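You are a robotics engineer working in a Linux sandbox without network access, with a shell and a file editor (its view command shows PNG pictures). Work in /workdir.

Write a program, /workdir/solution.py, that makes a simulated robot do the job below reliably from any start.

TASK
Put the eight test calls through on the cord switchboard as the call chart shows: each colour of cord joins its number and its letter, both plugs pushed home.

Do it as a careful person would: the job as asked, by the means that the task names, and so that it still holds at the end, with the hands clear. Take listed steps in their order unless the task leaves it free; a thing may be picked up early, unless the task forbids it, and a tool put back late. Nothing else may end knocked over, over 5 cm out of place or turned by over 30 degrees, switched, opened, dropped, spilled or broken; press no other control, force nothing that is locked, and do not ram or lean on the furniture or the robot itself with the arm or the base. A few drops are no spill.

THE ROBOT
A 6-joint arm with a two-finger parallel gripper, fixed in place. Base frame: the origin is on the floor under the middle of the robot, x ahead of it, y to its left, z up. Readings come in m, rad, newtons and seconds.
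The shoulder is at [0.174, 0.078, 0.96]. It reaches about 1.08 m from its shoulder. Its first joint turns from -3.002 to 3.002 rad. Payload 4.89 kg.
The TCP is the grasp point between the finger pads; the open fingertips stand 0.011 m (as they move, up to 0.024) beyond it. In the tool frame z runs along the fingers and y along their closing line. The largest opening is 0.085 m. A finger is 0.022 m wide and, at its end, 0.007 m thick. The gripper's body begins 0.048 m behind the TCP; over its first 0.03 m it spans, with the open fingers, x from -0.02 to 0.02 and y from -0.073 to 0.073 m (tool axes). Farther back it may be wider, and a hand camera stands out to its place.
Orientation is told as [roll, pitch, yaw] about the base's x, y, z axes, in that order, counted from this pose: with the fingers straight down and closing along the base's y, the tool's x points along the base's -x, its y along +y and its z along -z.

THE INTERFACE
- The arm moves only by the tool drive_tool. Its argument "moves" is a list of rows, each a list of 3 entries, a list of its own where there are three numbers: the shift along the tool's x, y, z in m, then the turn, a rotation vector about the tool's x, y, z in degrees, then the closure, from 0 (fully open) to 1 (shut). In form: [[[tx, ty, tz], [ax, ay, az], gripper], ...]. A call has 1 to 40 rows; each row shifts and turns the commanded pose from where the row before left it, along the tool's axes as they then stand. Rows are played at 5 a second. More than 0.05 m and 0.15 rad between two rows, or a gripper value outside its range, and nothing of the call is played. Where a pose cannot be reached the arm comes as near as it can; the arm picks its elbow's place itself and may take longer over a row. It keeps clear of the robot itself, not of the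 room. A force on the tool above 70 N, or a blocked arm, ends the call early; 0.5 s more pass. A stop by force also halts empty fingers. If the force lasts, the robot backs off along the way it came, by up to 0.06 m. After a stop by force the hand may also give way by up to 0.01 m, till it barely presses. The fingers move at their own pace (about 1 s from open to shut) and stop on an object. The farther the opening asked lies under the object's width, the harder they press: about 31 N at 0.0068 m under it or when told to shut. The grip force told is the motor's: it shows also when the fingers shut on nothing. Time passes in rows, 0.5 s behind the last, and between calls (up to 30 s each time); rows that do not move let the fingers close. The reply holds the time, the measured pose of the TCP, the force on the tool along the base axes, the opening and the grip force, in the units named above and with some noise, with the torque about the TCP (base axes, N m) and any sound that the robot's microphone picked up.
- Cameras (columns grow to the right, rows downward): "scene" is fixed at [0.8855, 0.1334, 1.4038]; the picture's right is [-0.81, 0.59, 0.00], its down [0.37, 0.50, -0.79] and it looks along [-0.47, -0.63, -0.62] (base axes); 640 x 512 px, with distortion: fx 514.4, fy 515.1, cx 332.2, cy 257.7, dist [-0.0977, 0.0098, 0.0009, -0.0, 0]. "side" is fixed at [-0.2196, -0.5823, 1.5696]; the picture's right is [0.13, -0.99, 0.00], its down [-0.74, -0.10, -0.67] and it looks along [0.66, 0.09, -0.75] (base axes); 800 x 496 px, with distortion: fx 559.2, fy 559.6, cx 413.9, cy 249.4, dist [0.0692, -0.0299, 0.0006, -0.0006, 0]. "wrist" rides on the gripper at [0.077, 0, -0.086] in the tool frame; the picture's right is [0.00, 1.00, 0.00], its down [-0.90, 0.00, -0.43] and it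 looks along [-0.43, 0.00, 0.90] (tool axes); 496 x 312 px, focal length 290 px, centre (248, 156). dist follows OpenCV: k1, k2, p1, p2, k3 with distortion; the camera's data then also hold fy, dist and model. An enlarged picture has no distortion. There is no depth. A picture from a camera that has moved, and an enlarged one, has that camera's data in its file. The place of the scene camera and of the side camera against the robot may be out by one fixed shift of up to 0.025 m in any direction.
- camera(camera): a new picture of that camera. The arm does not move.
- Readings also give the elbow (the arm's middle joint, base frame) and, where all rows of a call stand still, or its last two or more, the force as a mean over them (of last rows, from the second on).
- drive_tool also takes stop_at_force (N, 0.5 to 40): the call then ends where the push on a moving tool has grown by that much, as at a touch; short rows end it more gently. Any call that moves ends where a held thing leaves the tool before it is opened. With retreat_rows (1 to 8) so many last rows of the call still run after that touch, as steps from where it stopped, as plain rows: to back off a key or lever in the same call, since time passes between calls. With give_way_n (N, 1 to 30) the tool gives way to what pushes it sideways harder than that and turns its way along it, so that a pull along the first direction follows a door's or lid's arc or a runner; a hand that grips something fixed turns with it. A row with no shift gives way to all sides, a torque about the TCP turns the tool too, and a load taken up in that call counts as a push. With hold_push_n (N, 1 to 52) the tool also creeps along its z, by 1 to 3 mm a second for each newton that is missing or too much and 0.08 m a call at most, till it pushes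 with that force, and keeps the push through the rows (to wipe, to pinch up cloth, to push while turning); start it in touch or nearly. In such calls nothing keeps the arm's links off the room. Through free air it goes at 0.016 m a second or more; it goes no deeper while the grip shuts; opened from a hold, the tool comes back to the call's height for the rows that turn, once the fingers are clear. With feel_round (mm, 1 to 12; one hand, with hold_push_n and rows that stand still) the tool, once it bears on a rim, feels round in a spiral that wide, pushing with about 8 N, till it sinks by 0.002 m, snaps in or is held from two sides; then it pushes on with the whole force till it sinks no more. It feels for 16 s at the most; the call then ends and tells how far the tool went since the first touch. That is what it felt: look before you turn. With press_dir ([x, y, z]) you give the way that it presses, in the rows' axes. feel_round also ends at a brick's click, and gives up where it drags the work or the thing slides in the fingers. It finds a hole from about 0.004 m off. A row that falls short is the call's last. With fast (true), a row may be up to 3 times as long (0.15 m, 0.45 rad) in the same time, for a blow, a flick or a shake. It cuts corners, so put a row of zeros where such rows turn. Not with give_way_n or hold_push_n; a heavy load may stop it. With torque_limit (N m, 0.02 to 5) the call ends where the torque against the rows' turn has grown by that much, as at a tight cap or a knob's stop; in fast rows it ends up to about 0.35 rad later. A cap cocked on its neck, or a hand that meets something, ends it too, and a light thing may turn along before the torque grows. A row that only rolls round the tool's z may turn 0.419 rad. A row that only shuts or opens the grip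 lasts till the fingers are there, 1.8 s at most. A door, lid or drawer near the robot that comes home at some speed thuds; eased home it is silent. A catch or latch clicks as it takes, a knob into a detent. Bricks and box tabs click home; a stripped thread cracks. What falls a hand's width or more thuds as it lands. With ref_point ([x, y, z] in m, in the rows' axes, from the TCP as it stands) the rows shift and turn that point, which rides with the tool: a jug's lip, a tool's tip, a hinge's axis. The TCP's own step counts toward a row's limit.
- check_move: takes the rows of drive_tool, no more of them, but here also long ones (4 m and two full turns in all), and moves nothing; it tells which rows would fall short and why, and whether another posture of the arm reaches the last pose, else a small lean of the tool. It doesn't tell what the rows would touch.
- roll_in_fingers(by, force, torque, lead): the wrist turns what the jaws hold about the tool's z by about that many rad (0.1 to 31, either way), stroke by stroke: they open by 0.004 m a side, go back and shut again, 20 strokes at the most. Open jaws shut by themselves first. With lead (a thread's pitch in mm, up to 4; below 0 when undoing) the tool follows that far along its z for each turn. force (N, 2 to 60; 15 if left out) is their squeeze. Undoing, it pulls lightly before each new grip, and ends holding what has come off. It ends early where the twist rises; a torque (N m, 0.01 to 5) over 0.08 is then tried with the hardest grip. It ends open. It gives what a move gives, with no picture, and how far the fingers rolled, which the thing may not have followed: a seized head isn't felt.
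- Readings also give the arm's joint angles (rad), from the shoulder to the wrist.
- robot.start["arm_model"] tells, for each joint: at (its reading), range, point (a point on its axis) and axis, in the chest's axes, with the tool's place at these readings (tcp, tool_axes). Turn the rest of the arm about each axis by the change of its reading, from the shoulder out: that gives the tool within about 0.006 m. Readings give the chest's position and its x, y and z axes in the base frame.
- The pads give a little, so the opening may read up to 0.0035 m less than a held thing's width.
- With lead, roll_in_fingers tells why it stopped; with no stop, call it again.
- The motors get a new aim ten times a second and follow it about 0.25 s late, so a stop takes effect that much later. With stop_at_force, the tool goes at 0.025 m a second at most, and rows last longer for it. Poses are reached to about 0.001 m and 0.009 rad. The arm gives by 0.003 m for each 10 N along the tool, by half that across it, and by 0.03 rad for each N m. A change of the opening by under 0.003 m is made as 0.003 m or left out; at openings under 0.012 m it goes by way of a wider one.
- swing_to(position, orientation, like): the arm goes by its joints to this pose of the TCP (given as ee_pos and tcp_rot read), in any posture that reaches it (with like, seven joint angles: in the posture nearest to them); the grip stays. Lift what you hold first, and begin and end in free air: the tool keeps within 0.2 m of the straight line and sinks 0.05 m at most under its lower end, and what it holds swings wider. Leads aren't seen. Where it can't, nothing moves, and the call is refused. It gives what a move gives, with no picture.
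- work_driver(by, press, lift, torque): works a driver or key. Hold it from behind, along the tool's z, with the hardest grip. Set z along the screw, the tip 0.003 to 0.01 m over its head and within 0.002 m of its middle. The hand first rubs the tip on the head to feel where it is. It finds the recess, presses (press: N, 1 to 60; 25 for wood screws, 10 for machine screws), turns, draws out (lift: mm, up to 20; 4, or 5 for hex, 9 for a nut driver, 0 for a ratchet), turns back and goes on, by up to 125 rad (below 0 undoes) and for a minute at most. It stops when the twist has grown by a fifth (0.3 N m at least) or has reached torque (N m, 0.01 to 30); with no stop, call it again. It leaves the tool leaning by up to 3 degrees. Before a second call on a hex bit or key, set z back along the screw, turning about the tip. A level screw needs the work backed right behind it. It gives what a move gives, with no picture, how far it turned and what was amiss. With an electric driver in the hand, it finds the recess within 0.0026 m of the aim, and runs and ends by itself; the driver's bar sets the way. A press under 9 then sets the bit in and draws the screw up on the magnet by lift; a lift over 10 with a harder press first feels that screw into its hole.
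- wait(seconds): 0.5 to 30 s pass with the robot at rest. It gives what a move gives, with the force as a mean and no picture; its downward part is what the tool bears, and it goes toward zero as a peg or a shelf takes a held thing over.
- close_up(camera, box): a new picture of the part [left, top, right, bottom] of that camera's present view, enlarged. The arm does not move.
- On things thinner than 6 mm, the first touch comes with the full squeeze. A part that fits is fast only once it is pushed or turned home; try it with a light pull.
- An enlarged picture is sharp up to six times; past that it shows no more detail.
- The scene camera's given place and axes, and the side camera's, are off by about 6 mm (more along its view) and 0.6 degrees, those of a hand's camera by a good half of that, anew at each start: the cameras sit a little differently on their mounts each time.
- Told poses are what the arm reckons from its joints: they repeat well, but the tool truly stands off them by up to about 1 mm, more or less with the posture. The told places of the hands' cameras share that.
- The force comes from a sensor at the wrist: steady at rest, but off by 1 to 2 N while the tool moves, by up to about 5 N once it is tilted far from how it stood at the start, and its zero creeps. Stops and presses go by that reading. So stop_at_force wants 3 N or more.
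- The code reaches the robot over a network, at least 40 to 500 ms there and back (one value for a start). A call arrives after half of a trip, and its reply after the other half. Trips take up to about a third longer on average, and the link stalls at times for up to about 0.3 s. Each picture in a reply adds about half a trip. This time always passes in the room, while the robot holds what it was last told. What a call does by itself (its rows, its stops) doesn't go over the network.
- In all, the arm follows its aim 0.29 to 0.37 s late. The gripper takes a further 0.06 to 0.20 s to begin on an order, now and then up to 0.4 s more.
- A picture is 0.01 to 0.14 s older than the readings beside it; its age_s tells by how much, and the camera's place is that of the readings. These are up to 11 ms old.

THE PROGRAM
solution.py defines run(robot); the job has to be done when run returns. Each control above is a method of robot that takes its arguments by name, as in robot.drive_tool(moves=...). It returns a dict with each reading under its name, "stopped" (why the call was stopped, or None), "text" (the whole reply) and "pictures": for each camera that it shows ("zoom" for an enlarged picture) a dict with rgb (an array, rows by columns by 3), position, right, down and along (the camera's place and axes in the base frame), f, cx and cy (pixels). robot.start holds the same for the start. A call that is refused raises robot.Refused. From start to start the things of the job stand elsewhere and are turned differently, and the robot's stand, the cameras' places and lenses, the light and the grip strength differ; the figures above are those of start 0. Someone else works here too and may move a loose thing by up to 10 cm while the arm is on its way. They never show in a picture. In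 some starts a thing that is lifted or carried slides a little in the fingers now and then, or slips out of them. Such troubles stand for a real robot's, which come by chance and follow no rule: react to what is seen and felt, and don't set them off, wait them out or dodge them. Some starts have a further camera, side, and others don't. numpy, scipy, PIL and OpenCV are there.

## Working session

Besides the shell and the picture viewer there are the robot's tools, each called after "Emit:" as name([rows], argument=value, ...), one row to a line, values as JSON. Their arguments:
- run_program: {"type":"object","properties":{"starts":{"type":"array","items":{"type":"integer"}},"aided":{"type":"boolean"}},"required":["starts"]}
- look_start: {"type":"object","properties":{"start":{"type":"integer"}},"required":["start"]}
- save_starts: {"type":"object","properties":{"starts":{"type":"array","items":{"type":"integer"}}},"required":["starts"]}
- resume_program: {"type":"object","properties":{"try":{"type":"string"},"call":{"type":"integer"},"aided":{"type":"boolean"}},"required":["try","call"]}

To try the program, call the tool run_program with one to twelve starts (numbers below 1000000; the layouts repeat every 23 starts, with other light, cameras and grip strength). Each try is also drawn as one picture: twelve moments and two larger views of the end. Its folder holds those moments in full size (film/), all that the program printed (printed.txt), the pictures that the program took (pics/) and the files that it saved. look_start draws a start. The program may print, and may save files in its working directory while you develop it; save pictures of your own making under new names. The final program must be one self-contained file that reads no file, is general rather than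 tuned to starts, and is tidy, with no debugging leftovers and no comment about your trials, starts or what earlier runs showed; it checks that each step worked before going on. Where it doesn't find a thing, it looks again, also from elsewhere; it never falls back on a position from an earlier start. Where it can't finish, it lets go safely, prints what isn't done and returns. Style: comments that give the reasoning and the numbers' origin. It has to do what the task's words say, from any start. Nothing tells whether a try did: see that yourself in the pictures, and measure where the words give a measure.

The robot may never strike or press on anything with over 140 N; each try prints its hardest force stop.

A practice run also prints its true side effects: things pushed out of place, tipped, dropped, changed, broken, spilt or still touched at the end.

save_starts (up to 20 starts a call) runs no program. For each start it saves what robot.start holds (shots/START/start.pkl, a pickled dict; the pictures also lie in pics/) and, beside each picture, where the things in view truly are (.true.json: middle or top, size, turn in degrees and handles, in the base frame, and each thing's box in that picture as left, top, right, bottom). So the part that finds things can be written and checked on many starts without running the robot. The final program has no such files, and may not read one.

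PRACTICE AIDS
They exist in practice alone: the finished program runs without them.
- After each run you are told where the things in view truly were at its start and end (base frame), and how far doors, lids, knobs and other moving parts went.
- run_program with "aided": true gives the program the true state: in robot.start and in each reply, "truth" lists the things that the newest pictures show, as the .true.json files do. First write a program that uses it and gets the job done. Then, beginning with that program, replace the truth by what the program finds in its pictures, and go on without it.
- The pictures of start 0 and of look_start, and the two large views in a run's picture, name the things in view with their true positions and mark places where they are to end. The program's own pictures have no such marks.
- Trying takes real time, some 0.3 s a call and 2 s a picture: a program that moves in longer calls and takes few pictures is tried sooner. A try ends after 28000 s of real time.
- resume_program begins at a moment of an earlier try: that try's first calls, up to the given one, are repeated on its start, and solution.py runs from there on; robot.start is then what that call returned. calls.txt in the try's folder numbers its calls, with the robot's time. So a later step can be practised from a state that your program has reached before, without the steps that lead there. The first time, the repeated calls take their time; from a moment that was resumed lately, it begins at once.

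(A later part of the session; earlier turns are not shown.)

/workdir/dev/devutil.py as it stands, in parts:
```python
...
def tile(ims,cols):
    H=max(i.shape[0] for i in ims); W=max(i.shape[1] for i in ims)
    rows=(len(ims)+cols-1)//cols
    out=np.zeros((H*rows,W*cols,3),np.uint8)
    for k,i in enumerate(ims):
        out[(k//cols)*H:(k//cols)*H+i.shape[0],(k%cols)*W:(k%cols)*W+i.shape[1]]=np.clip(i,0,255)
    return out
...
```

Emit:
run_program(starts=[100,101,102,103,104,105,106,107,108,109,110,111])

```text
start 100: the program ran to its end; ended at 1862 s after 751 calls; force stops 0; side effects: none; picture: runs/036_start100/film.png
truly, at the start (base frame, m): red patch cord middle [0.107, -0.787, 0.743]; red patch plug middle [0.191, -0.697, 0.747], turned -54.0 degrees; red patch plug middle [0.218, -0.732, 0.747], turned 127.0 degrees; blue patch cord middle [0.7, -0.317, 0.743]; blue patch plug middle [0.605, -0.396, 0.747], turned 140.0 degrees; blue patch plug middle [0.638, -0.424, 0.747], turned 140.0 degrees; yellow patch cord middle [0.397, -0.878, 0.743]; yellow patch plug middle [0.393, -0.754, 0.747], turned 172.0 degrees; yellow patch plug middle [0.437, -0.76, 0.747], turned -9.0 degrees; green patch cord middle [0.599, -0.215, 0.743]; green patch plug middle [0.496, -0.284, 0.747], turned -47.0 degrees; green patch plug middle [0.527, -0.315, 0.747], turned 134.0 degrees; white patch cord middle [0.775, -0.459, 0.743]; white patch plug middle [0.663, -0.512, 0.747], turned -55.0 degrees; white patch plug middle [0.688, -0.548, 0.747], turned 125.0 degrees; orange patch cord middle [0.215, -0.919, 0.743]
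truly, at the end (base frame, m): red patch cord middle [0.46, -0.504, 0.864]; red patch plug middle [0.395, -0.46, 0.807], turned 38.0 degrees; red patch plug middle [0.498, -0.436, 0.807], turned -37.0 degrees; blue patch cord middle [0.513, -0.436, 0.824]; blue patch plug middle [0.441, -0.395, 0.807], turned 55.0 degrees; blue patch plug middle [0.475, -0.468, 0.807], turned 146.0 degrees; yellow patch cord middle [0.419, -0.574, 0.843]; yellow patch plug middle [0.452, -0.501, 0.807], turned -39.0 degrees; yellow patch plug middle [0.325, -0.558, 0.807], turned -91.0 degrees; green patch cord middle [0.478, -0.489, 0.82]; green patch plug middle [0.428, -0.533, 0.807], turned 152.0 degrees; green patch plug middle [0.418, -0.427, 0.807], turned -113.0 degrees; white patch cord middle [0.367, -0.642, 0.86]; white patch plug middle [0.278, -0.623, 0.807], turned 91.0 degrees; white patch plug middle [0.405, -0.566, 0.807], turned 144.0 degrees; orange patch cord middle [0.434, -0.547, 0.828]
Looking again: the plug left the fingers or its cord was caught.
All eight calls are put through.

start 101: the program ran to its end; ended at 1849 s after 721 calls; force stops 0; side effects: none; picture: runs/036_start101/film.png
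truly, at the start (base frame, m): red patch cord middle [0.133, -0.784, 0.743]; red patch plug middle [0.2, -0.68, 0.747], turned -44.0 degrees; red patch plug middle [0.232, -0.711, 0.747], turned 137.0 degrees; blue patch cord middle [0.71, -0.31, 0.743]; blue patch plug middle [0.615, -0.391, 0.747], turned 141.0 degrees; blue patch plug middle [0.649, -0.419, 0.747], turned 141.0 degrees; yellow patch cord middle [0.246, -0.931, 0.743]; yellow patch plug middle [0.316, -0.829, 0.747], turned 136.0 degrees; yellow patch plug middle [0.347, -0.859, 0.747], turned -45.0 degrees; green patch cord middle [0.567, -0.199, 0.743]; green patch plug middle [0.469, -0.275, 0.747], turned -42.0 degrees; green patch plug middle [0.502, -0.305, 0.747], turned 138.0 degrees; white patch cord middle [0.772, -0.497, 0.743]; white patch plug middle [0.695, -0.595, 0.747], turned -29.0 degrees; white patch plug middle [0.734, -0.616, 0.747], turned 152.0 degrees; orange patch cord middle [0.208, -0.858, 0.743]
truly, at the end (base frame, m): red patch cord middle [0.492, -0.549, 0.876]; red patch plug middle [0.44, -0.492, 0.807], turned 38.0 degrees; red patch plug middle [0.546, -0.497, 0.807], turned -52.0 degrees; blue patch cord middle [0.559, -0.501, 0.821]; blue patch plug middle [0.503, -0.442, 0.807], turned 76.0 degrees; blue patch plug middle [0.515, -0.522, 0.807], turned 130.0 degrees; yellow patch cord middle [0.427, -0.606, 0.865]; yellow patch plug middle [0.483, -0.546, 0.807], turned -55.0 degrees; yellow patch plug middle [0.346, -0.566, 0.807], turned -106.0 degrees; green patch cord middle [0.503, -0.545, 0.826]; green patch plug middle [0.452, -0.571, 0.807], turned 103.0 degrees; green patch plug middle [0.471, -0.467, 0.807], turned 125.0 degrees; white patch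 cord middle [0.366, -0.66, 0.851]; white patch plug middle [0.283, -0.615, 0.807], turned 40.0 degrees; white patch plug middle [0.42, -0.596, 0.807], turned 125.0 degrees; orange patch cord middle [0.456, -0.58, 0.852]
All eight calls are put through.

start 102: the program ran to its end; ended at 1785 s after 767 calls; force stops 0; side effects: none; picture: runs/036_start102/film.png
truly, at the start (base frame, m): red patch cord middle [0.194, -0.638, 0.743]; red patch plug middle [0.268, -0.54, 0.747], turned -52.0 degrees; red patch plug middle [0.298, -0.572, 0.747], turned 152.0 degrees; blue patch cord middle [0.774, -0.188, 0.743]; blue patch plug middle [0.672, -0.259, 0.747], turned 135.0 degrees; blue patch plug middle [0.703, -0.29, 0.747], turned 135.0 degrees; yellow patch cord middle [0.374, -0.766, 0.743]; yellow patch plug middle [0.417, -0.649, 0.747], turned 150.0 degrees; yellow patch plug middle [0.455, -0.672, 0.747], turned -31.0 degrees; green patch cord middle [0.663, -0.015, 0.743]; green patch plug middle [0.581, -0.108, 0.747], turned -34.0 degrees; green patch plug middle [0.619, -0.131, 0.747], turned 149.0 degrees; white patch cord middle [0.828, -0.306, 0.743]; white patch plug middle [0.719, -0.364, 0.747], turned -52.0 degrees; white patch plug middle [0.746, -0.399, 0.747], turned 128.0 degrees; orange patch cord middle [0.252, -0.728, 0.743]
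truly, at the end (base frame, m): red patch cord middle [0.558, -0.379, 0.878]; red patch plug middle [0.493, -0.336, 0.807], turned 50.0 degrees; red patch plug middle [0.597, -0.316, 0.807], turned -39.0 degrees; blue patch cord middle [0.614, -0.321, 0.822]; blue patch plug middle [0.543, -0.273, 0.807], turned 89.0 degrees; blue patch plug middle [0.572, -0.348, 0.807], turned 144.0 degrees; yellow patch cord middle [0.5, -0.454, 0.863]; yellow patch plug middle [0.418, -0.429, 0.807], turned 84.0 degrees; yellow patch plug middle [0.547, -0.379, 0.807], turned -40.0 degrees; green patch cord middle [0.577, -0.372, 0.83]; green patch plug middle [0.518, -0.304, 0.807], turned 37.0 degrees; green patch plug middle [0.523, -0.41, 0.807], turned 143.0 degrees; white patch cord middle [0.454, -0.517, 0.865]; white patch plug middle [0.368, -0.492, 0.807], turned 51.0 degrees; white patch plug middle [0.498, -0.442, 0.807], turned 137.0 degrees; orange patch cord middle [0.531, -0.421, 0.842]
Looking again: the fingers did not close on the plug alone.
All eight calls are put through.

start 103: the program ran to its end; ended at 2071 s after 737 calls; force stops 0; side effects: none; picture: runs/036_start103/film.png
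truly, at the start (base frame, m): red patch cord middle [0.27, -0.739, 0.743]; red patch plug middle [0.33, -0.631, 0.747], turned -40.0 degrees; red patch plug middle [0.364, -0.659, 0.747], turned 141.0 degrees; blue patch cord middle [0.813, -0.377, 0.743]; blue patch plug middle [0.703, -0.434, 0.747], turned 128.0 degrees; blue patch plug middle [0.73, -0.469, 0.747], turned 128.0 degrees; yellow patch cord middle [0.48, -0.811, 0.743]; yellow patch plug middle [0.519, -0.693, 0.747], turned 152.0 degrees; yellow patch plug middle [0.558, -0.714, 0.747], turned -28.0 degrees; green patch cord middle [0.742, -0.14, 0.743]; green patch plug middle [0.637, -0.205, 0.747], turned -49.0 degrees; green patch plug middle [0.666, -0.238, 0.747], turned 132.0 degrees; white patch cord middle [0.961, -0.334, 0.743]; white patch plug middle [0.838, -0.345, 0.747], turned -76.0 degrees; white patch plug middle [0.85, -0.39, 0.747], turned -72.0 degrees; orange patch cord middle [0.315, -0.812, 0.743]
truly, at the end (base frame, m): red patch cord middle [0.606, -0.434, 0.879]; red patch plug middle [0.548, -0.383, 0.807], turned 44.0 degrees; red patch plug middle [0.654, -0.377, 0.807], turned -46.0 degrees; blue patch cord middle [0.669, -0.382, 0.825]; blue patch plug middle [0.605, -0.327, 0.807], turned 45.0 degrees; blue patch plug middle [0.625, -0.405, 0.807], turned 135.0 degrees; yellow patch cord middle [0.547, -0.5, 0.86]; yellow patch plug middle [0.597, -0.433, 0.807], turned -49.0 degrees; yellow patch plug middle [0.462, -0.467, 0.807], turned -99.0 degrees; green patch cord middle [0.615, -0.432, 0.826]; green patch plug middle [0.568, -0.461, 0.807], turned 104.0 degrees; green patch plug middle [0.576, -0.355, 0.807], turned 131.0 degrees; white patch cord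 middle [0.485, -0.555, 0.842]; white patch plug middle [0.54, -0.489, 0.807], turned 147.0 degrees; white patch plug middle [0.405, -0.524, 0.807], turned -119.0 degrees; orange patch cord middle [0.577, -0.478, 0.839]
All eight calls are put through.

start 104: the program ran to its end; ended at 1838 s after 685 calls; force stops 0; side effects: none; picture: runs/036_start104/film.png
truly, at the start (base frame, m): red patch cord middle [0.131, -0.786, 0.743]; red patch plug middle [0.201, -0.684, 0.747], turned -46.0 degrees; red patch plug middle [0.232, -0.716, 0.747], turned 136.0 degrees; blue patch cord middle [0.709, -0.316, 0.743]; blue patch plug middle [0.606, -0.385, 0.747], turned 134.0 degrees; blue patch plug middle [0.637, -0.417, 0.747], turned 135.0 degrees; yellow patch cord middle [0.305, -0.9, 0.743]; yellow patch plug middle [0.418, -0.849, 0.747], turned 104.0 degrees; yellow patch plug middle [0.429, -0.892, 0.747], turned -76.0 degrees; green patch cord middle [0.53, -0.31, 0.743]; green patch plug middle [0.425, -0.349, 0.747], turned -77.0 degrees; green patch plug middle [0.435, -0.392, 0.747], turned 103.0 degrees; white patch cord middle [0.77, -0.382, 0.743]; white patch plug middle [0.666, -0.45, 0.747], turned -47.0 degrees; white patch plug middle [0.697, -0.482, 0.747], turned 134.0 degrees; orange patch cord middle [0.176, -0.89, 0.743]
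truly, at the end (base frame, m): red patch cord middle [0.505, -0.557, 0.877]; red patch plug middle [0.447, -0.507, 0.807], turned 45.0 degrees; red patch plug middle [0.552, -0.499, 0.807], turned -44.0 degrees; blue patch cord middle [0.568, -0.504, 0.824]; blue patch plug middle [0.503, -0.45, 0.807], turned 46.0 degrees; blue patch plug middle [0.524, -0.527, 0.807], turned 137.0 degrees; yellow patch cord middle [0.448, -0.622, 0.865]; yellow patch plug middle [0.496, -0.556, 0.807], turned -48.0 degrees; yellow patch plug middle [0.362, -0.592, 0.807], turned -99.0 degrees; green patch cord middle [0.519, -0.533, 0.833]; green patch plug middle [0.475, -0.478, 0.807], turned 135.0 degrees; green patch plug middle [0.468, -0.585, 0.807], turned 160.0 degrees; white patch cord middle [0.391, -0.673, 0.834]; white patch plug middle [0.306, -0.649, 0.807], turned 139.0 degrees; white patch plug middle [0.44, -0.613, 0.807], turned 169.0 degrees; orange patch cord middle [0.468, -0.595, 0.828]
All eight calls are put through.

start 105: the program ran to its end; ended at 1922 s after 744 calls; force stops 0; side effects: none; picture: runs/036_start105/film.png
truly, at the start (base frame, m): red patch cord middle [0.044, -0.792, 0.743]; red patch plug middle [0.115, -0.69, 0.747], turned -45.0 degrees; red patch plug middle [0.146, -0.721, 0.747], turned 135.0 degrees; blue patch cord middle [0.632, -0.33, 0.743]; blue patch plug middle [0.53, -0.4, 0.747], turned 135.0 degrees; blue patch plug middle [0.561, -0.431, 0.747], turned 135.0 degrees; yellow patch cord middle [0.166, -0.902, 0.743]; yellow patch plug middle [0.239, -0.802, 0.747], turned 134.0 degrees; yellow patch plug middle [0.269, -0.834, 0.747], turned -46.0 degrees; green patch cord middle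 [0.522, -0.203, 0.744]; green patch plug middle [0.416, -0.267, 0.747], turned 130.0 degrees; green patch plug middle [0.445, -0.299, 0.747], turned 134.0 degrees; white patch cord middle [0.724, -0.384, 0.743]; white patch plug middle [0.626, -0.461, 0.747], turned -42.0 degrees; white patch plug middle [0.659, -0.49, 0.747], turned 138.0 degrees; orange patch cord middle [0.113, -0.838, 0.743]
truly, at the end (base frame, m): red patch cord middle [0.397, -0.512, 0.857]; red patch plug middle [0.333, -0.471, 0.807], turned 89.0 degrees; red patch plug middle [0.436, -0.446, 0.807], turned -36.0 degrees; blue patch cord middle [0.45, -0.445, 0.822]; blue patch plug middle [0.379, -0.405, 0.807], turned 56.0 degrees; blue patch plug middle [0.413, -0.478, 0.807], turned 148.0 degrees; yellow patch cord middle [0.35, -0.587, 0.86]; yellow patch plug middle [0.39, -0.511, 0.807], turned -41.0 degrees; yellow patch plug middle [0.264, -0.569, 0.807], turned -139.0 degrees; green patch cord middle [0.426, -0.503, 0.861]; green patch plug middle [0.356, -0.438, 0.807], turned 90.0 degrees; green patch plug middle [0.367, -0.544, 0.807], turned 131.0 degrees; white patch cord middle [0.307, -0.652, 0.85]; white patch plug middle [0.218, -0.635, 0.807], turned 98.0 degrees; white patch plug middle [0.344, -0.577, 0.807], turned 138.0 degrees; orange patch cord middle [0.374, -0.556, 0.832]
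All eight calls are put through.

start 106: the program ran to its end; ended at 2208 s after 895 calls; force stops 0; side effects: none; picture: runs/036_start106/film.png
truly, at the start (base frame, m): red patch cord middle [0.229, -0.828, 0.743]; red patch plug middle [0.294, -0.724, 0.747], turned -43.0 degrees; red patch plug middle [0.327, -0.753, 0.747], turned 138.0 degrees; blue patch cord middle [0.792, -0.351, 0.743]; blue patch plug middle [0.703, -0.437, 0.747], turned 145.0 degrees; blue patch plug middle [0.739, -0.463, 0.747], turned 145.0 degrees; yellow patch cord middle [0.352, -0.93, 0.743]; yellow patch plug middle [0.424, -0.829, 0.747], turned 135.0 degrees; yellow patch plug middle [0.454, -0.86, 0.747], turned -46.0 degrees; green patch cord middle [0.704, -0.228, 0.743]; green patch plug middle [0.608, -0.306, 0.747], turned -41.0 degrees; green patch plug middle [0.641, -0.335, 0.747], turned 139.0 degrees; white patch cord middle [0.851, -0.479, 0.743]; white patch plug middle [0.81, -0.596, 0.747], turned -10.0 degrees; white patch plug middle [0.853, -0.603, 0.747], turned 171.0 degrees; orange patch cord middle [0.27, -0.902, 0.743]
truly, at the end (base frame, m): red patch cord middle [0.637, -0.599, 0.865]; red patch plug middle [0.675, -0.54, 0.807], turned -44.0 degrees; red patch plug middle [0.57, -0.55, 0.807], turned -100.0 degrees; blue patch cord middle [0.69, -0.541, 0.822]; blue patch plug middle [0.624, -0.492, 0.807], turned 47.0 degrees; blue patch plug middle [0.648, -0.569, 0.807], turned 138.0 degrees; yellow patch cord middle [0.574, -0.665, 0.862]; yellow patch plug middle [0.62, -0.598, 0.807], turned -26.0 degrees; yellow patch plug middle [0.487, -0.637, 0.807], turned -101.0 degrees; green patch cord middle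 [0.64, -0.591, 0.827]; green patch plug middle [0.593, -0.627, 0.807], turned 64.0 degrees; green patch plug middle [0.597, -0.521, 0.807], turned 132.0 degrees; white patch cord middle [0.518, -0.723, 0.851]; white patch plug middle [0.432, -0.695, 0.807], turned 139.0 degrees; white patch plug middle [0.565, -0.656, 0.807], turned 173.0 degrees; orange patch cord middle [0.508, -0.678, 0.86]
Looking again: the fingers did not close on the plug alone.
Looking again: the plug is no longer where it was.
All eight calls are put through.

start 107: the program ran to its end; ended at 1815 s after 730 calls; force stops 0; side effects: none; picture: runs/036_start107/film.png
truly, at the start (base frame, m): red patch cord middle [0.131, -0.788, 0.743]; red patch plug middle [0.204, -0.688, 0.747], turned -47.0 degrees; red patch plug middle [0.234, -0.72, 0.747], turned 134.0 degrees; blue patch cord middle [0.703, -0.33, 0.743]; blue patch plug middle [0.601, -0.4, 0.747], turned 135.0 degrees; blue patch plug middle [0.632, -0.431, 0.747], turned 135.0 degrees; yellow patch cord middle [0.246, -0.923, 0.743]; yellow patch plug middle [0.322, -0.825, 0.747], turned 132.0 degrees; yellow patch plug middle [0.351, -0.858, 0.747], turned -48.0 degrees; green patch cord middle [0.583, -0.169, 0.743]; green patch plug middle [0.493, -0.255, 0.747], turned -36.0 degrees; green patch plug middle [0.529, -0.28, 0.747], turned 144.0 degrees; white patch cord middle [0.796, -0.369, 0.743]; white patch plug middle [0.696, -0.443, 0.747], turned -43.0 degrees; white patch plug middle [0.728, -0.473, 0.747], turned 137.0 degrees; orange patch cord middle [0.175, -0.89, 0.743]
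truly, at the end (base frame, m): red patch cord middle [0.477, -0.54, 0.877]; red patch plug middle [0.429, -0.479, 0.807], turned 33.0 degrees; red patch plug middle [0.535, -0.492, 0.807], turned -56.0 degrees; blue patch cord middle [0.548, -0.502, 0.825]; blue patch plug middle [0.496, -0.434, 0.807], turned 35.0 degrees; blue patch plug middle [0.501, -0.515, 0.807], turned 126.0 degrees; yellow patch cord middle [0.44, -0.523, 0.85]; yellow patch plug middle [0.468, -0.537, 0.807], turned -55.0 degrees; yellow patch plug middle [0.33, -0.545, 0.807], turned -108.0 degrees; green patch cord middle [0.496, -0.525, 0.833]; green patch plug middle [0.463, -0.456, 0.807], turned 15.0 degrees; green patch plug middle [0.435, -0.559, 0.807], turned 128.0 degrees; white patch cord middle [0.344, -0.636, 0.837]; white patch plug middle [0.263, -0.59, 0.807], turned 113.0 degrees; white patch plug middle [0.402, -0.581, 0.807], turned 120.0 degrees; orange patch cord middle [0.425, -0.573, 0.83]
All eight calls are put through.

start 108: the program ran to its end; ended at 1928 s after 800 calls; force stops 0; side effects: none; picture: runs/036_start108/film.png
truly, at the start (base frame, m): red patch cord middle [0.245, -0.861, 0.748]; red patch plug middle [0.307, -0.757, 0.747], turned 153.0 degrees; red patch plug middle [0.334, -0.783, 0.747], turned 128.0 degrees; blue patch cord middle [0.846, -0.34, 0.743]; blue patch plug middle [0.744, -0.41, 0.747], turned 135.0 degrees; blue patch plug middle [0.775, -0.441, 0.747], turned 135.0 degrees; yellow patch cord middle [0.416, -0.861, 0.743]; yellow patch plug middle [0.494, -0.765, 0.747], turned 132.0 degrees; yellow patch plug middle [0.522, -0.798, 0.747], turned -49.0 degrees; green patch cord middle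 [0.708, -0.253, 0.743]; green patch plug middle [0.601, -0.314, 0.747], turned -51.0 degrees; green patch plug middle [0.629, -0.348, 0.747], turned 130.0 degrees; white patch cord middle [0.902, -0.513, 0.743]; white patch plug middle [0.804, -0.588, 0.747], turned -43.0 degrees; white patch plug middle [0.836, -0.618, 0.747], turned 138.0 degrees; orange patch cord middle [0.265, -0.899, 0.743]
truly, at the end (base frame, m): red patch cord middle [0.611, -0.491, 0.861]; red patch plug middle [0.527, -0.507, 0.807], turned -74.0 degrees; red patch plug middle [0.633, -0.523, 0.807], turned 142.0 degrees; blue patch cord middle [0.65, -0.531, 0.836]; blue patch plug middle [0.599, -0.544, 0.807], turned 138.0 degrees; blue patch plug middle [0.595, -0.464, 0.807], turned -141.0 degrees; yellow patch cord middle [0.503, -0.619, 0.853]; yellow patch plug middle [0.565, -0.566, 0.807], turned -62.0 degrees; yellow patch plug middle [0.427, -0.572, 0.807], turned -113.0 degrees; green patch cord middle [0.589, -0.562, 0.83]; green patch plug middle [0.532, -0.588, 0.807], turned 76.0 degrees; green patch plug middle [0.561, -0.485, 0.807], turned 119.0 degrees; white patch cord middle [0.44, -0.661, 0.835]; white patch plug middle [0.359, -0.615, 0.807], turned 163.0 degrees; white patch plug middle [0.498, -0.609, 0.807], turned 175.0 degrees; orange patch cord middle [0.534, -0.616, 0.86]
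All eight calls are put through.

start 109: the program ran to its end; ended at 1771 s after 711 calls; force stops 0; side effects: none; picture: runs/036_start109/film.png
truly, at the start (base frame, m): red patch cord middle [0.259, -0.676, 0.743]; red patch plug middle [0.32, -0.568, 0.747], turned -40.0 degrees; red patch plug middle [0.354, -0.597, 0.747], turned 141.0 degrees; blue patch cord middle [0.832, -0.21, 0.743]; blue patch plug middle [0.73, -0.28, 0.747], turned 135.0 degrees; blue patch plug middle [0.761, -0.311, 0.747], turned 135.0 degrees; yellow patch cord middle [0.365, -0.844, 0.743]; yellow patch plug middle [0.43, -0.738, 0.747], turned 139.0 degrees; yellow patch plug middle [0.463, -0.767, 0.747], turned -42.0 degrees; green patch cord middle [0.703, -0.073, 0.743]; green patch plug middle [0.608, -0.152, 0.747], turned -41.0 degrees; green patch plug middle [0.641, -0.18, 0.747], turned 140.0 degrees; white patch cord middle [0.879, -0.28, 0.743]; white patch plug middle [0.781, -0.355, 0.747], turned -43.0 degrees; white patch plug middle [0.813, -0.385, 0.747], turned 137.0 degrees; orange patch cord middle [0.307, -0.734, 0.743]
truly, at the end (base frame, m): red patch cord middle [0.623, -0.441, 0.881]; red patch plug middle [0.562, -0.395, 0.807], turned 48.0 degrees; red patch plug middle [0.667, -0.381, 0.807], turned -42.0 degrees; blue patch cord middle [0.683, -0.385, 0.825]; blue patch plug middle [0.615, -0.335, 0.807], turned 50.0 degrees; blue patch plug middle [0.641, -0.411, 0.807], turned 140.0 degrees; yellow patch cord middle [0.57, -0.511, 0.866]; yellow patch plug middle [0.614, -0.441, 0.807], turned -46.0 degrees; yellow patch plug middle [0.482, -0.484, 0.807], turned -96.0 degrees; green patch cord middle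 [0.632, -0.437, 0.828]; green patch plug middle [0.587, -0.471, 0.807], turned 81.0 degrees; green patch plug middle [0.588, -0.365, 0.807], turned 135.0 degrees; white patch cord middle [0.524, -0.57, 0.834]; white patch plug middle [0.561, -0.501, 0.807], turned 136.0 degrees; white patch plug middle [0.429, -0.544, 0.807], turned -131.0 degrees; orange patch cord middle [0.594, -0.481, 0.853]
All eight calls are put through.

start 110: the program ran to its end; ended at 1817 s after 738 calls; force stops 0; side effects: none; picture: runs/036_start110/film.png
truly, at the start (base frame, m): red patch cord middle [0.254, -0.819, 0.743]; red patch plug middle [0.315, -0.712, 0.747], turned -40.0 degrees; red patch plug middle [0.349, -0.74, 0.747], turned 140.0 degrees; blue patch cord middle [0.852, -0.318, 0.743]; blue patch plug middle [0.752, -0.392, 0.747], turned 137.0 degrees; blue patch plug middle [0.784, -0.422, 0.747], turned 138.0 degrees; yellow patch cord middle [0.396, -0.875, 0.743]; yellow patch plug middle [0.477, -0.78, 0.747], turned 130.0 degrees; yellow patch plug middle [0.505, -0.814, 0.747], turned -51.0 degrees; green patch cord middle [0.741, -0.164, 0.743]; green patch plug middle [0.649, -0.247, 0.747], turned -38.0 degrees; green patch plug middle [0.684, -0.274, 0.747], turned 142.0 degrees; white patch cord middle [0.921, -0.46, 0.743]; white patch plug middle [0.812, -0.519, 0.747], turned -52.0 degrees; white patch plug middle [0.84, -0.553, 0.747], turned 129.0 degrees; orange patch cord middle [0.326, -0.858, 0.743]
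truly, at the end (base frame, m): red patch cord middle [0.627, -0.547, 0.864]; red patch plug middle [0.67, -0.49, 0.807], turned -49.0 degrees; red patch plug middle [0.564, -0.491, 0.807], turned -119.0 degrees; blue patch cord middle [0.686, -0.496, 0.823]; blue patch plug middle [0.624, -0.438, 0.807], turned 44.0 degrees; blue patch plug middle [0.641, -0.517, 0.807], turned 134.0 degrees; yellow patch cord middle [0.558, -0.605, 0.869]; yellow patch plug middle [0.611, -0.543, 0.807], turned -52.0 degrees; yellow patch plug middle [0.475, -0.571, 0.807], turned -109.0 degrees; green patch cord middle [0.632, -0.54, 0.827]; green patch plug middle [0.581, -0.57, 0.807], turned 119.0 degrees; green patch plug middle [0.594, -0.465, 0.807], turned 128.0 degrees; white patch cord middle [0.494, -0.657, 0.845]; white patch plug middle [0.551, -0.597, 0.807], turned 130.0 degrees; white patch plug middle [0.415, -0.624, 0.807], turned -114.0 degrees; orange patch cord middle [0.585, -0.577, 0.855]
Looking again: the plug slid out of the pads.
Looking again: the plug is no longer where it was.
All eight calls are put through.

start 111: the program ran to its end; ended at 1750 s after 730 calls; force stops 0; side effects: none; picture: runs/036_start111/film.png
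truly, at the start (base frame, m): red patch cord middle [0.193, -0.723, 0.743]; red patch plug middle [0.261, -0.62, 0.747], turned -44.0 degrees; red patch plug middle [0.293, -0.65, 0.747], turned 136.0 degrees; blue patch cord middle [0.779, -0.258, 0.743]; blue patch plug middle [0.675, -0.325, 0.747], turned 133.0 degrees; blue patch plug middle [0.705, -0.357, 0.747], turned 134.0 degrees; yellow patch cord middle [0.294, -0.865, 0.743]; yellow patch plug middle [0.362, -0.761, 0.747], turned -46.0 degrees; yellow patch plug middle [0.393, -0.792, 0.747], turned -44.0 degrees; green patch cord middle [0.591, -0.186, 0.743]; green patch plug middle [0.493, -0.262, 0.747], turned -43.0 degrees; green patch plug middle [0.526, -0.292, 0.747], turned 138.0 degrees; white patch cord middle [0.878, -0.355, 0.743]; white patch plug middle [0.759, -0.39, 0.747], turned -64.0 degrees; white patch plug middle [0.779, -0.429, 0.747], turned 117.0 degrees; orange patch cord middle [0.248, -0.827, 0.743]
truly, at the end (base frame, m): red patch cord middle [0.582, -0.501, 0.875]; red patch plug middle [0.525, -0.448, 0.807], turned 43.0 degrees; red patch plug middle [0.632, -0.444, 0.807], turned -47.0 degrees; blue patch cord middle [0.647, -0.449, 0.824]; blue patch plug middle [0.584, -0.393, 0.807], turned 45.0 degrees; blue patch plug middle [0.603, -0.471, 0.807], turned 135.0 degrees; yellow patch cord middle [0.522, -0.564, 0.866]; yellow patch plug middle [0.573, -0.499, 0.807], turned -50.0 degrees; yellow patch plug middle [0.438, -0.53, 0.807], turned -102.0 degrees; green patch cord middle [0.593, -0.495, 0.828]; green patch plug middle [0.544, -0.526, 0.807], turned 104.0 degrees; green patch plug middle [0.555, -0.42, 0.807], turned 129.0 degrees; white patch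 cord middle [0.466, -0.619, 0.86]; white patch plug middle [0.379, -0.584, 0.807], turned 136.0 degrees; white patch plug middle [0.515, -0.553, 0.807], turned 170.0 degrees; orange patch cord middle [0.548, -0.533, 0.855]
All eight calls are put through.
```

```bash
cd /workdir/dev && ls ../runs/036_start100 ../runs/036_start100/film; ls ../runs/036_start100/pics | sort -n | tail -8; cat > fin.py <<'EOF'
import sys,glob,cv2,numpy as np
from devutil import tile
runs=sys.argv[2:]; ims=[]
for r in runs:
    fs=sorted(glob.glob(f'/workdir/runs/{r}/pics/*.png'),key=lambda f:int(f.split('/')[-1].split('_')[0]))
    k=max(i for i,f in enumerate(fs) if 'wrist' in f); print(r,len(fs)-k-1,'inspection pictures')
    for f in fs[k+1:k+3][::-1]:
        im=cv2.imread(f); im=cv2.resize(im,(496,312),interpolation=cv2.INTER_AREA); cv2.putText(im,r,(4,16),0,0.55,(0,255,255),2); ims.append(im)
cv2.imwrite(sys.argv[1],tile(ims,4))
EOF
python3 fin.py m0.png 036_start10{0,1,2,3,4,5}; python3 fin.py m1.png 036_start10{6,7,8,9} 036_start11{0,1}; head -5 ../runs/036_start100/calls.txt | cut -c1-250
```

```text
../runs/036_start100:
calls.txt
film
film.png
pics
printed.txt
solution.py

../runs/036_start100/film:
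00_0s.png
01_46s.png
02_90s.png
03_155s.png
04_254s.png
05_434s.png
06_614s.png
07_865s.png
08_1077s.png
09_1329s.png
10_1560s.png
11_1862s.png
805_zoom.json
805_zoom.png
807_zoom.json
807_zoom.png
809_zoom.json
809_zoom.png
811_zoom.json
811_zoom.png
036_start100 5 inspection pictures
036_start101 4 inspection pictures
036_start102 4 inspection pictures
036_start103 4 inspection pictures
036_start104 4 inspection pictures
036_start105 4 inspection pictures
036_start106 4 inspection pictures
036_start107 7 inspection pictures
036_start108 4 inspection pictures
036_start109 4 inspection pictures
036_start110 4 inspection pictures
036_start111 4 inspection pictures
1 0.1 s camera
2 0.5 s camera
3 0.7 s camera
4 3.8 s drive_tool
5 3.9 s camera
```

View /workdir/dev/m0.png

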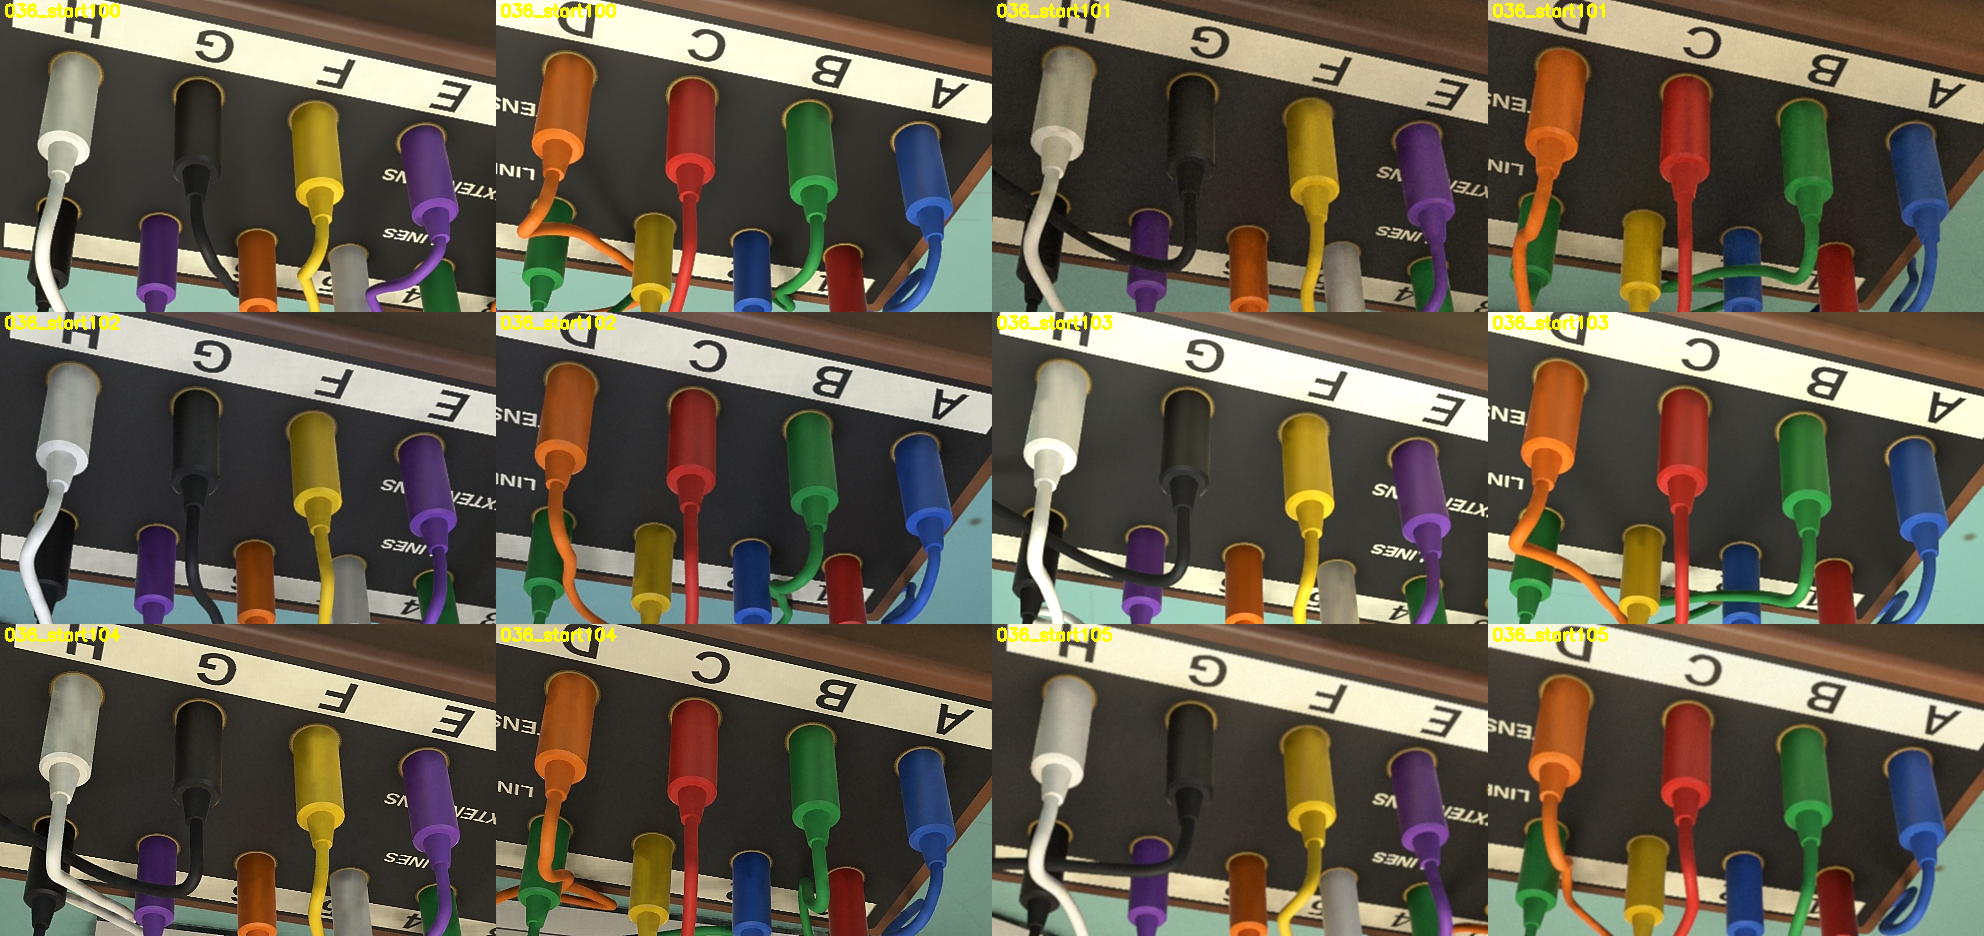

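View /workdir/dev/m1.png

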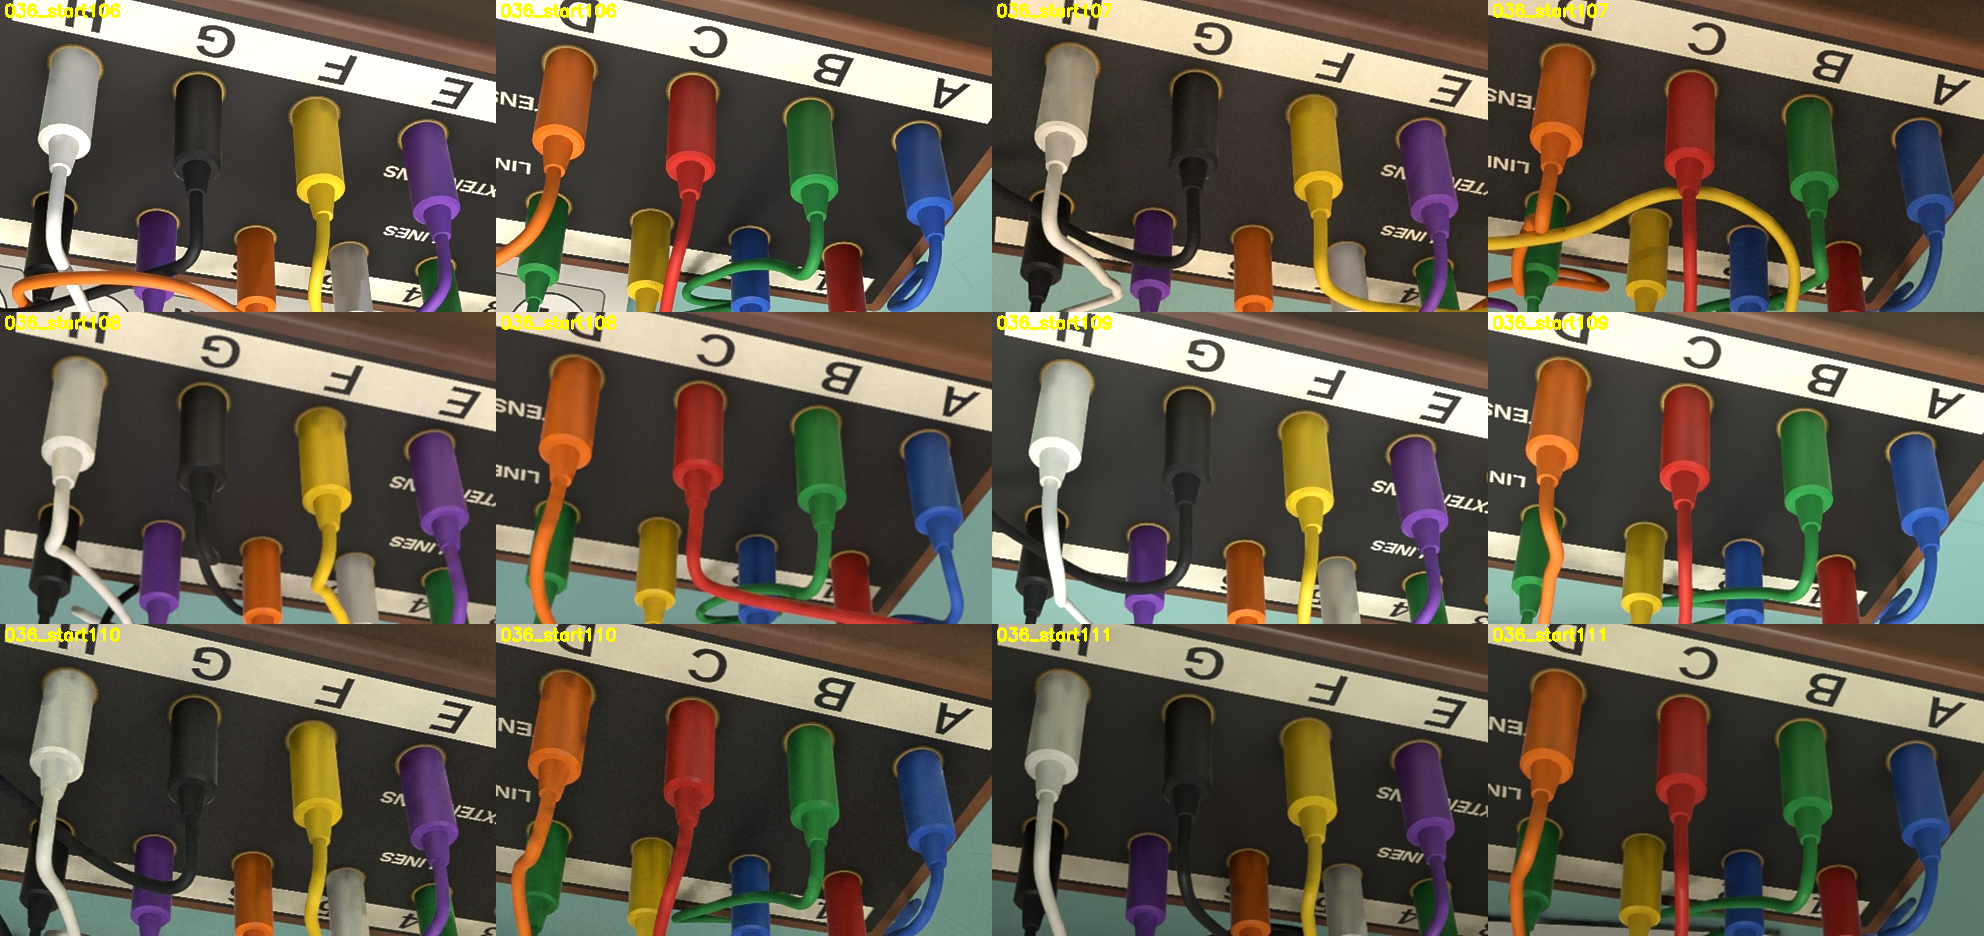

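```bash
cd /workdir/runs && for r in 036_start100 036_start110 036_start106 036_start102; do echo == $r; cut -d' ' -f4- $r/calls.txt | sort | uniq -c | sort -rn | cut -c1-200; done; rm -rf 034_*/pics 034_*/film
```

```text
== 036_start100
    529 drive_tool
    127 close_up
     59 wait
     36 camera
== 036_start110
    517 drive_tool
    126 close_up
     59 wait
     36 camera
== 036_start106
    633 drive_tool
    154 close_up
     70 wait
     38 camera
== 036_start102
    545 drive_tool
    123 close_up
     64 wait
     35 camera
```

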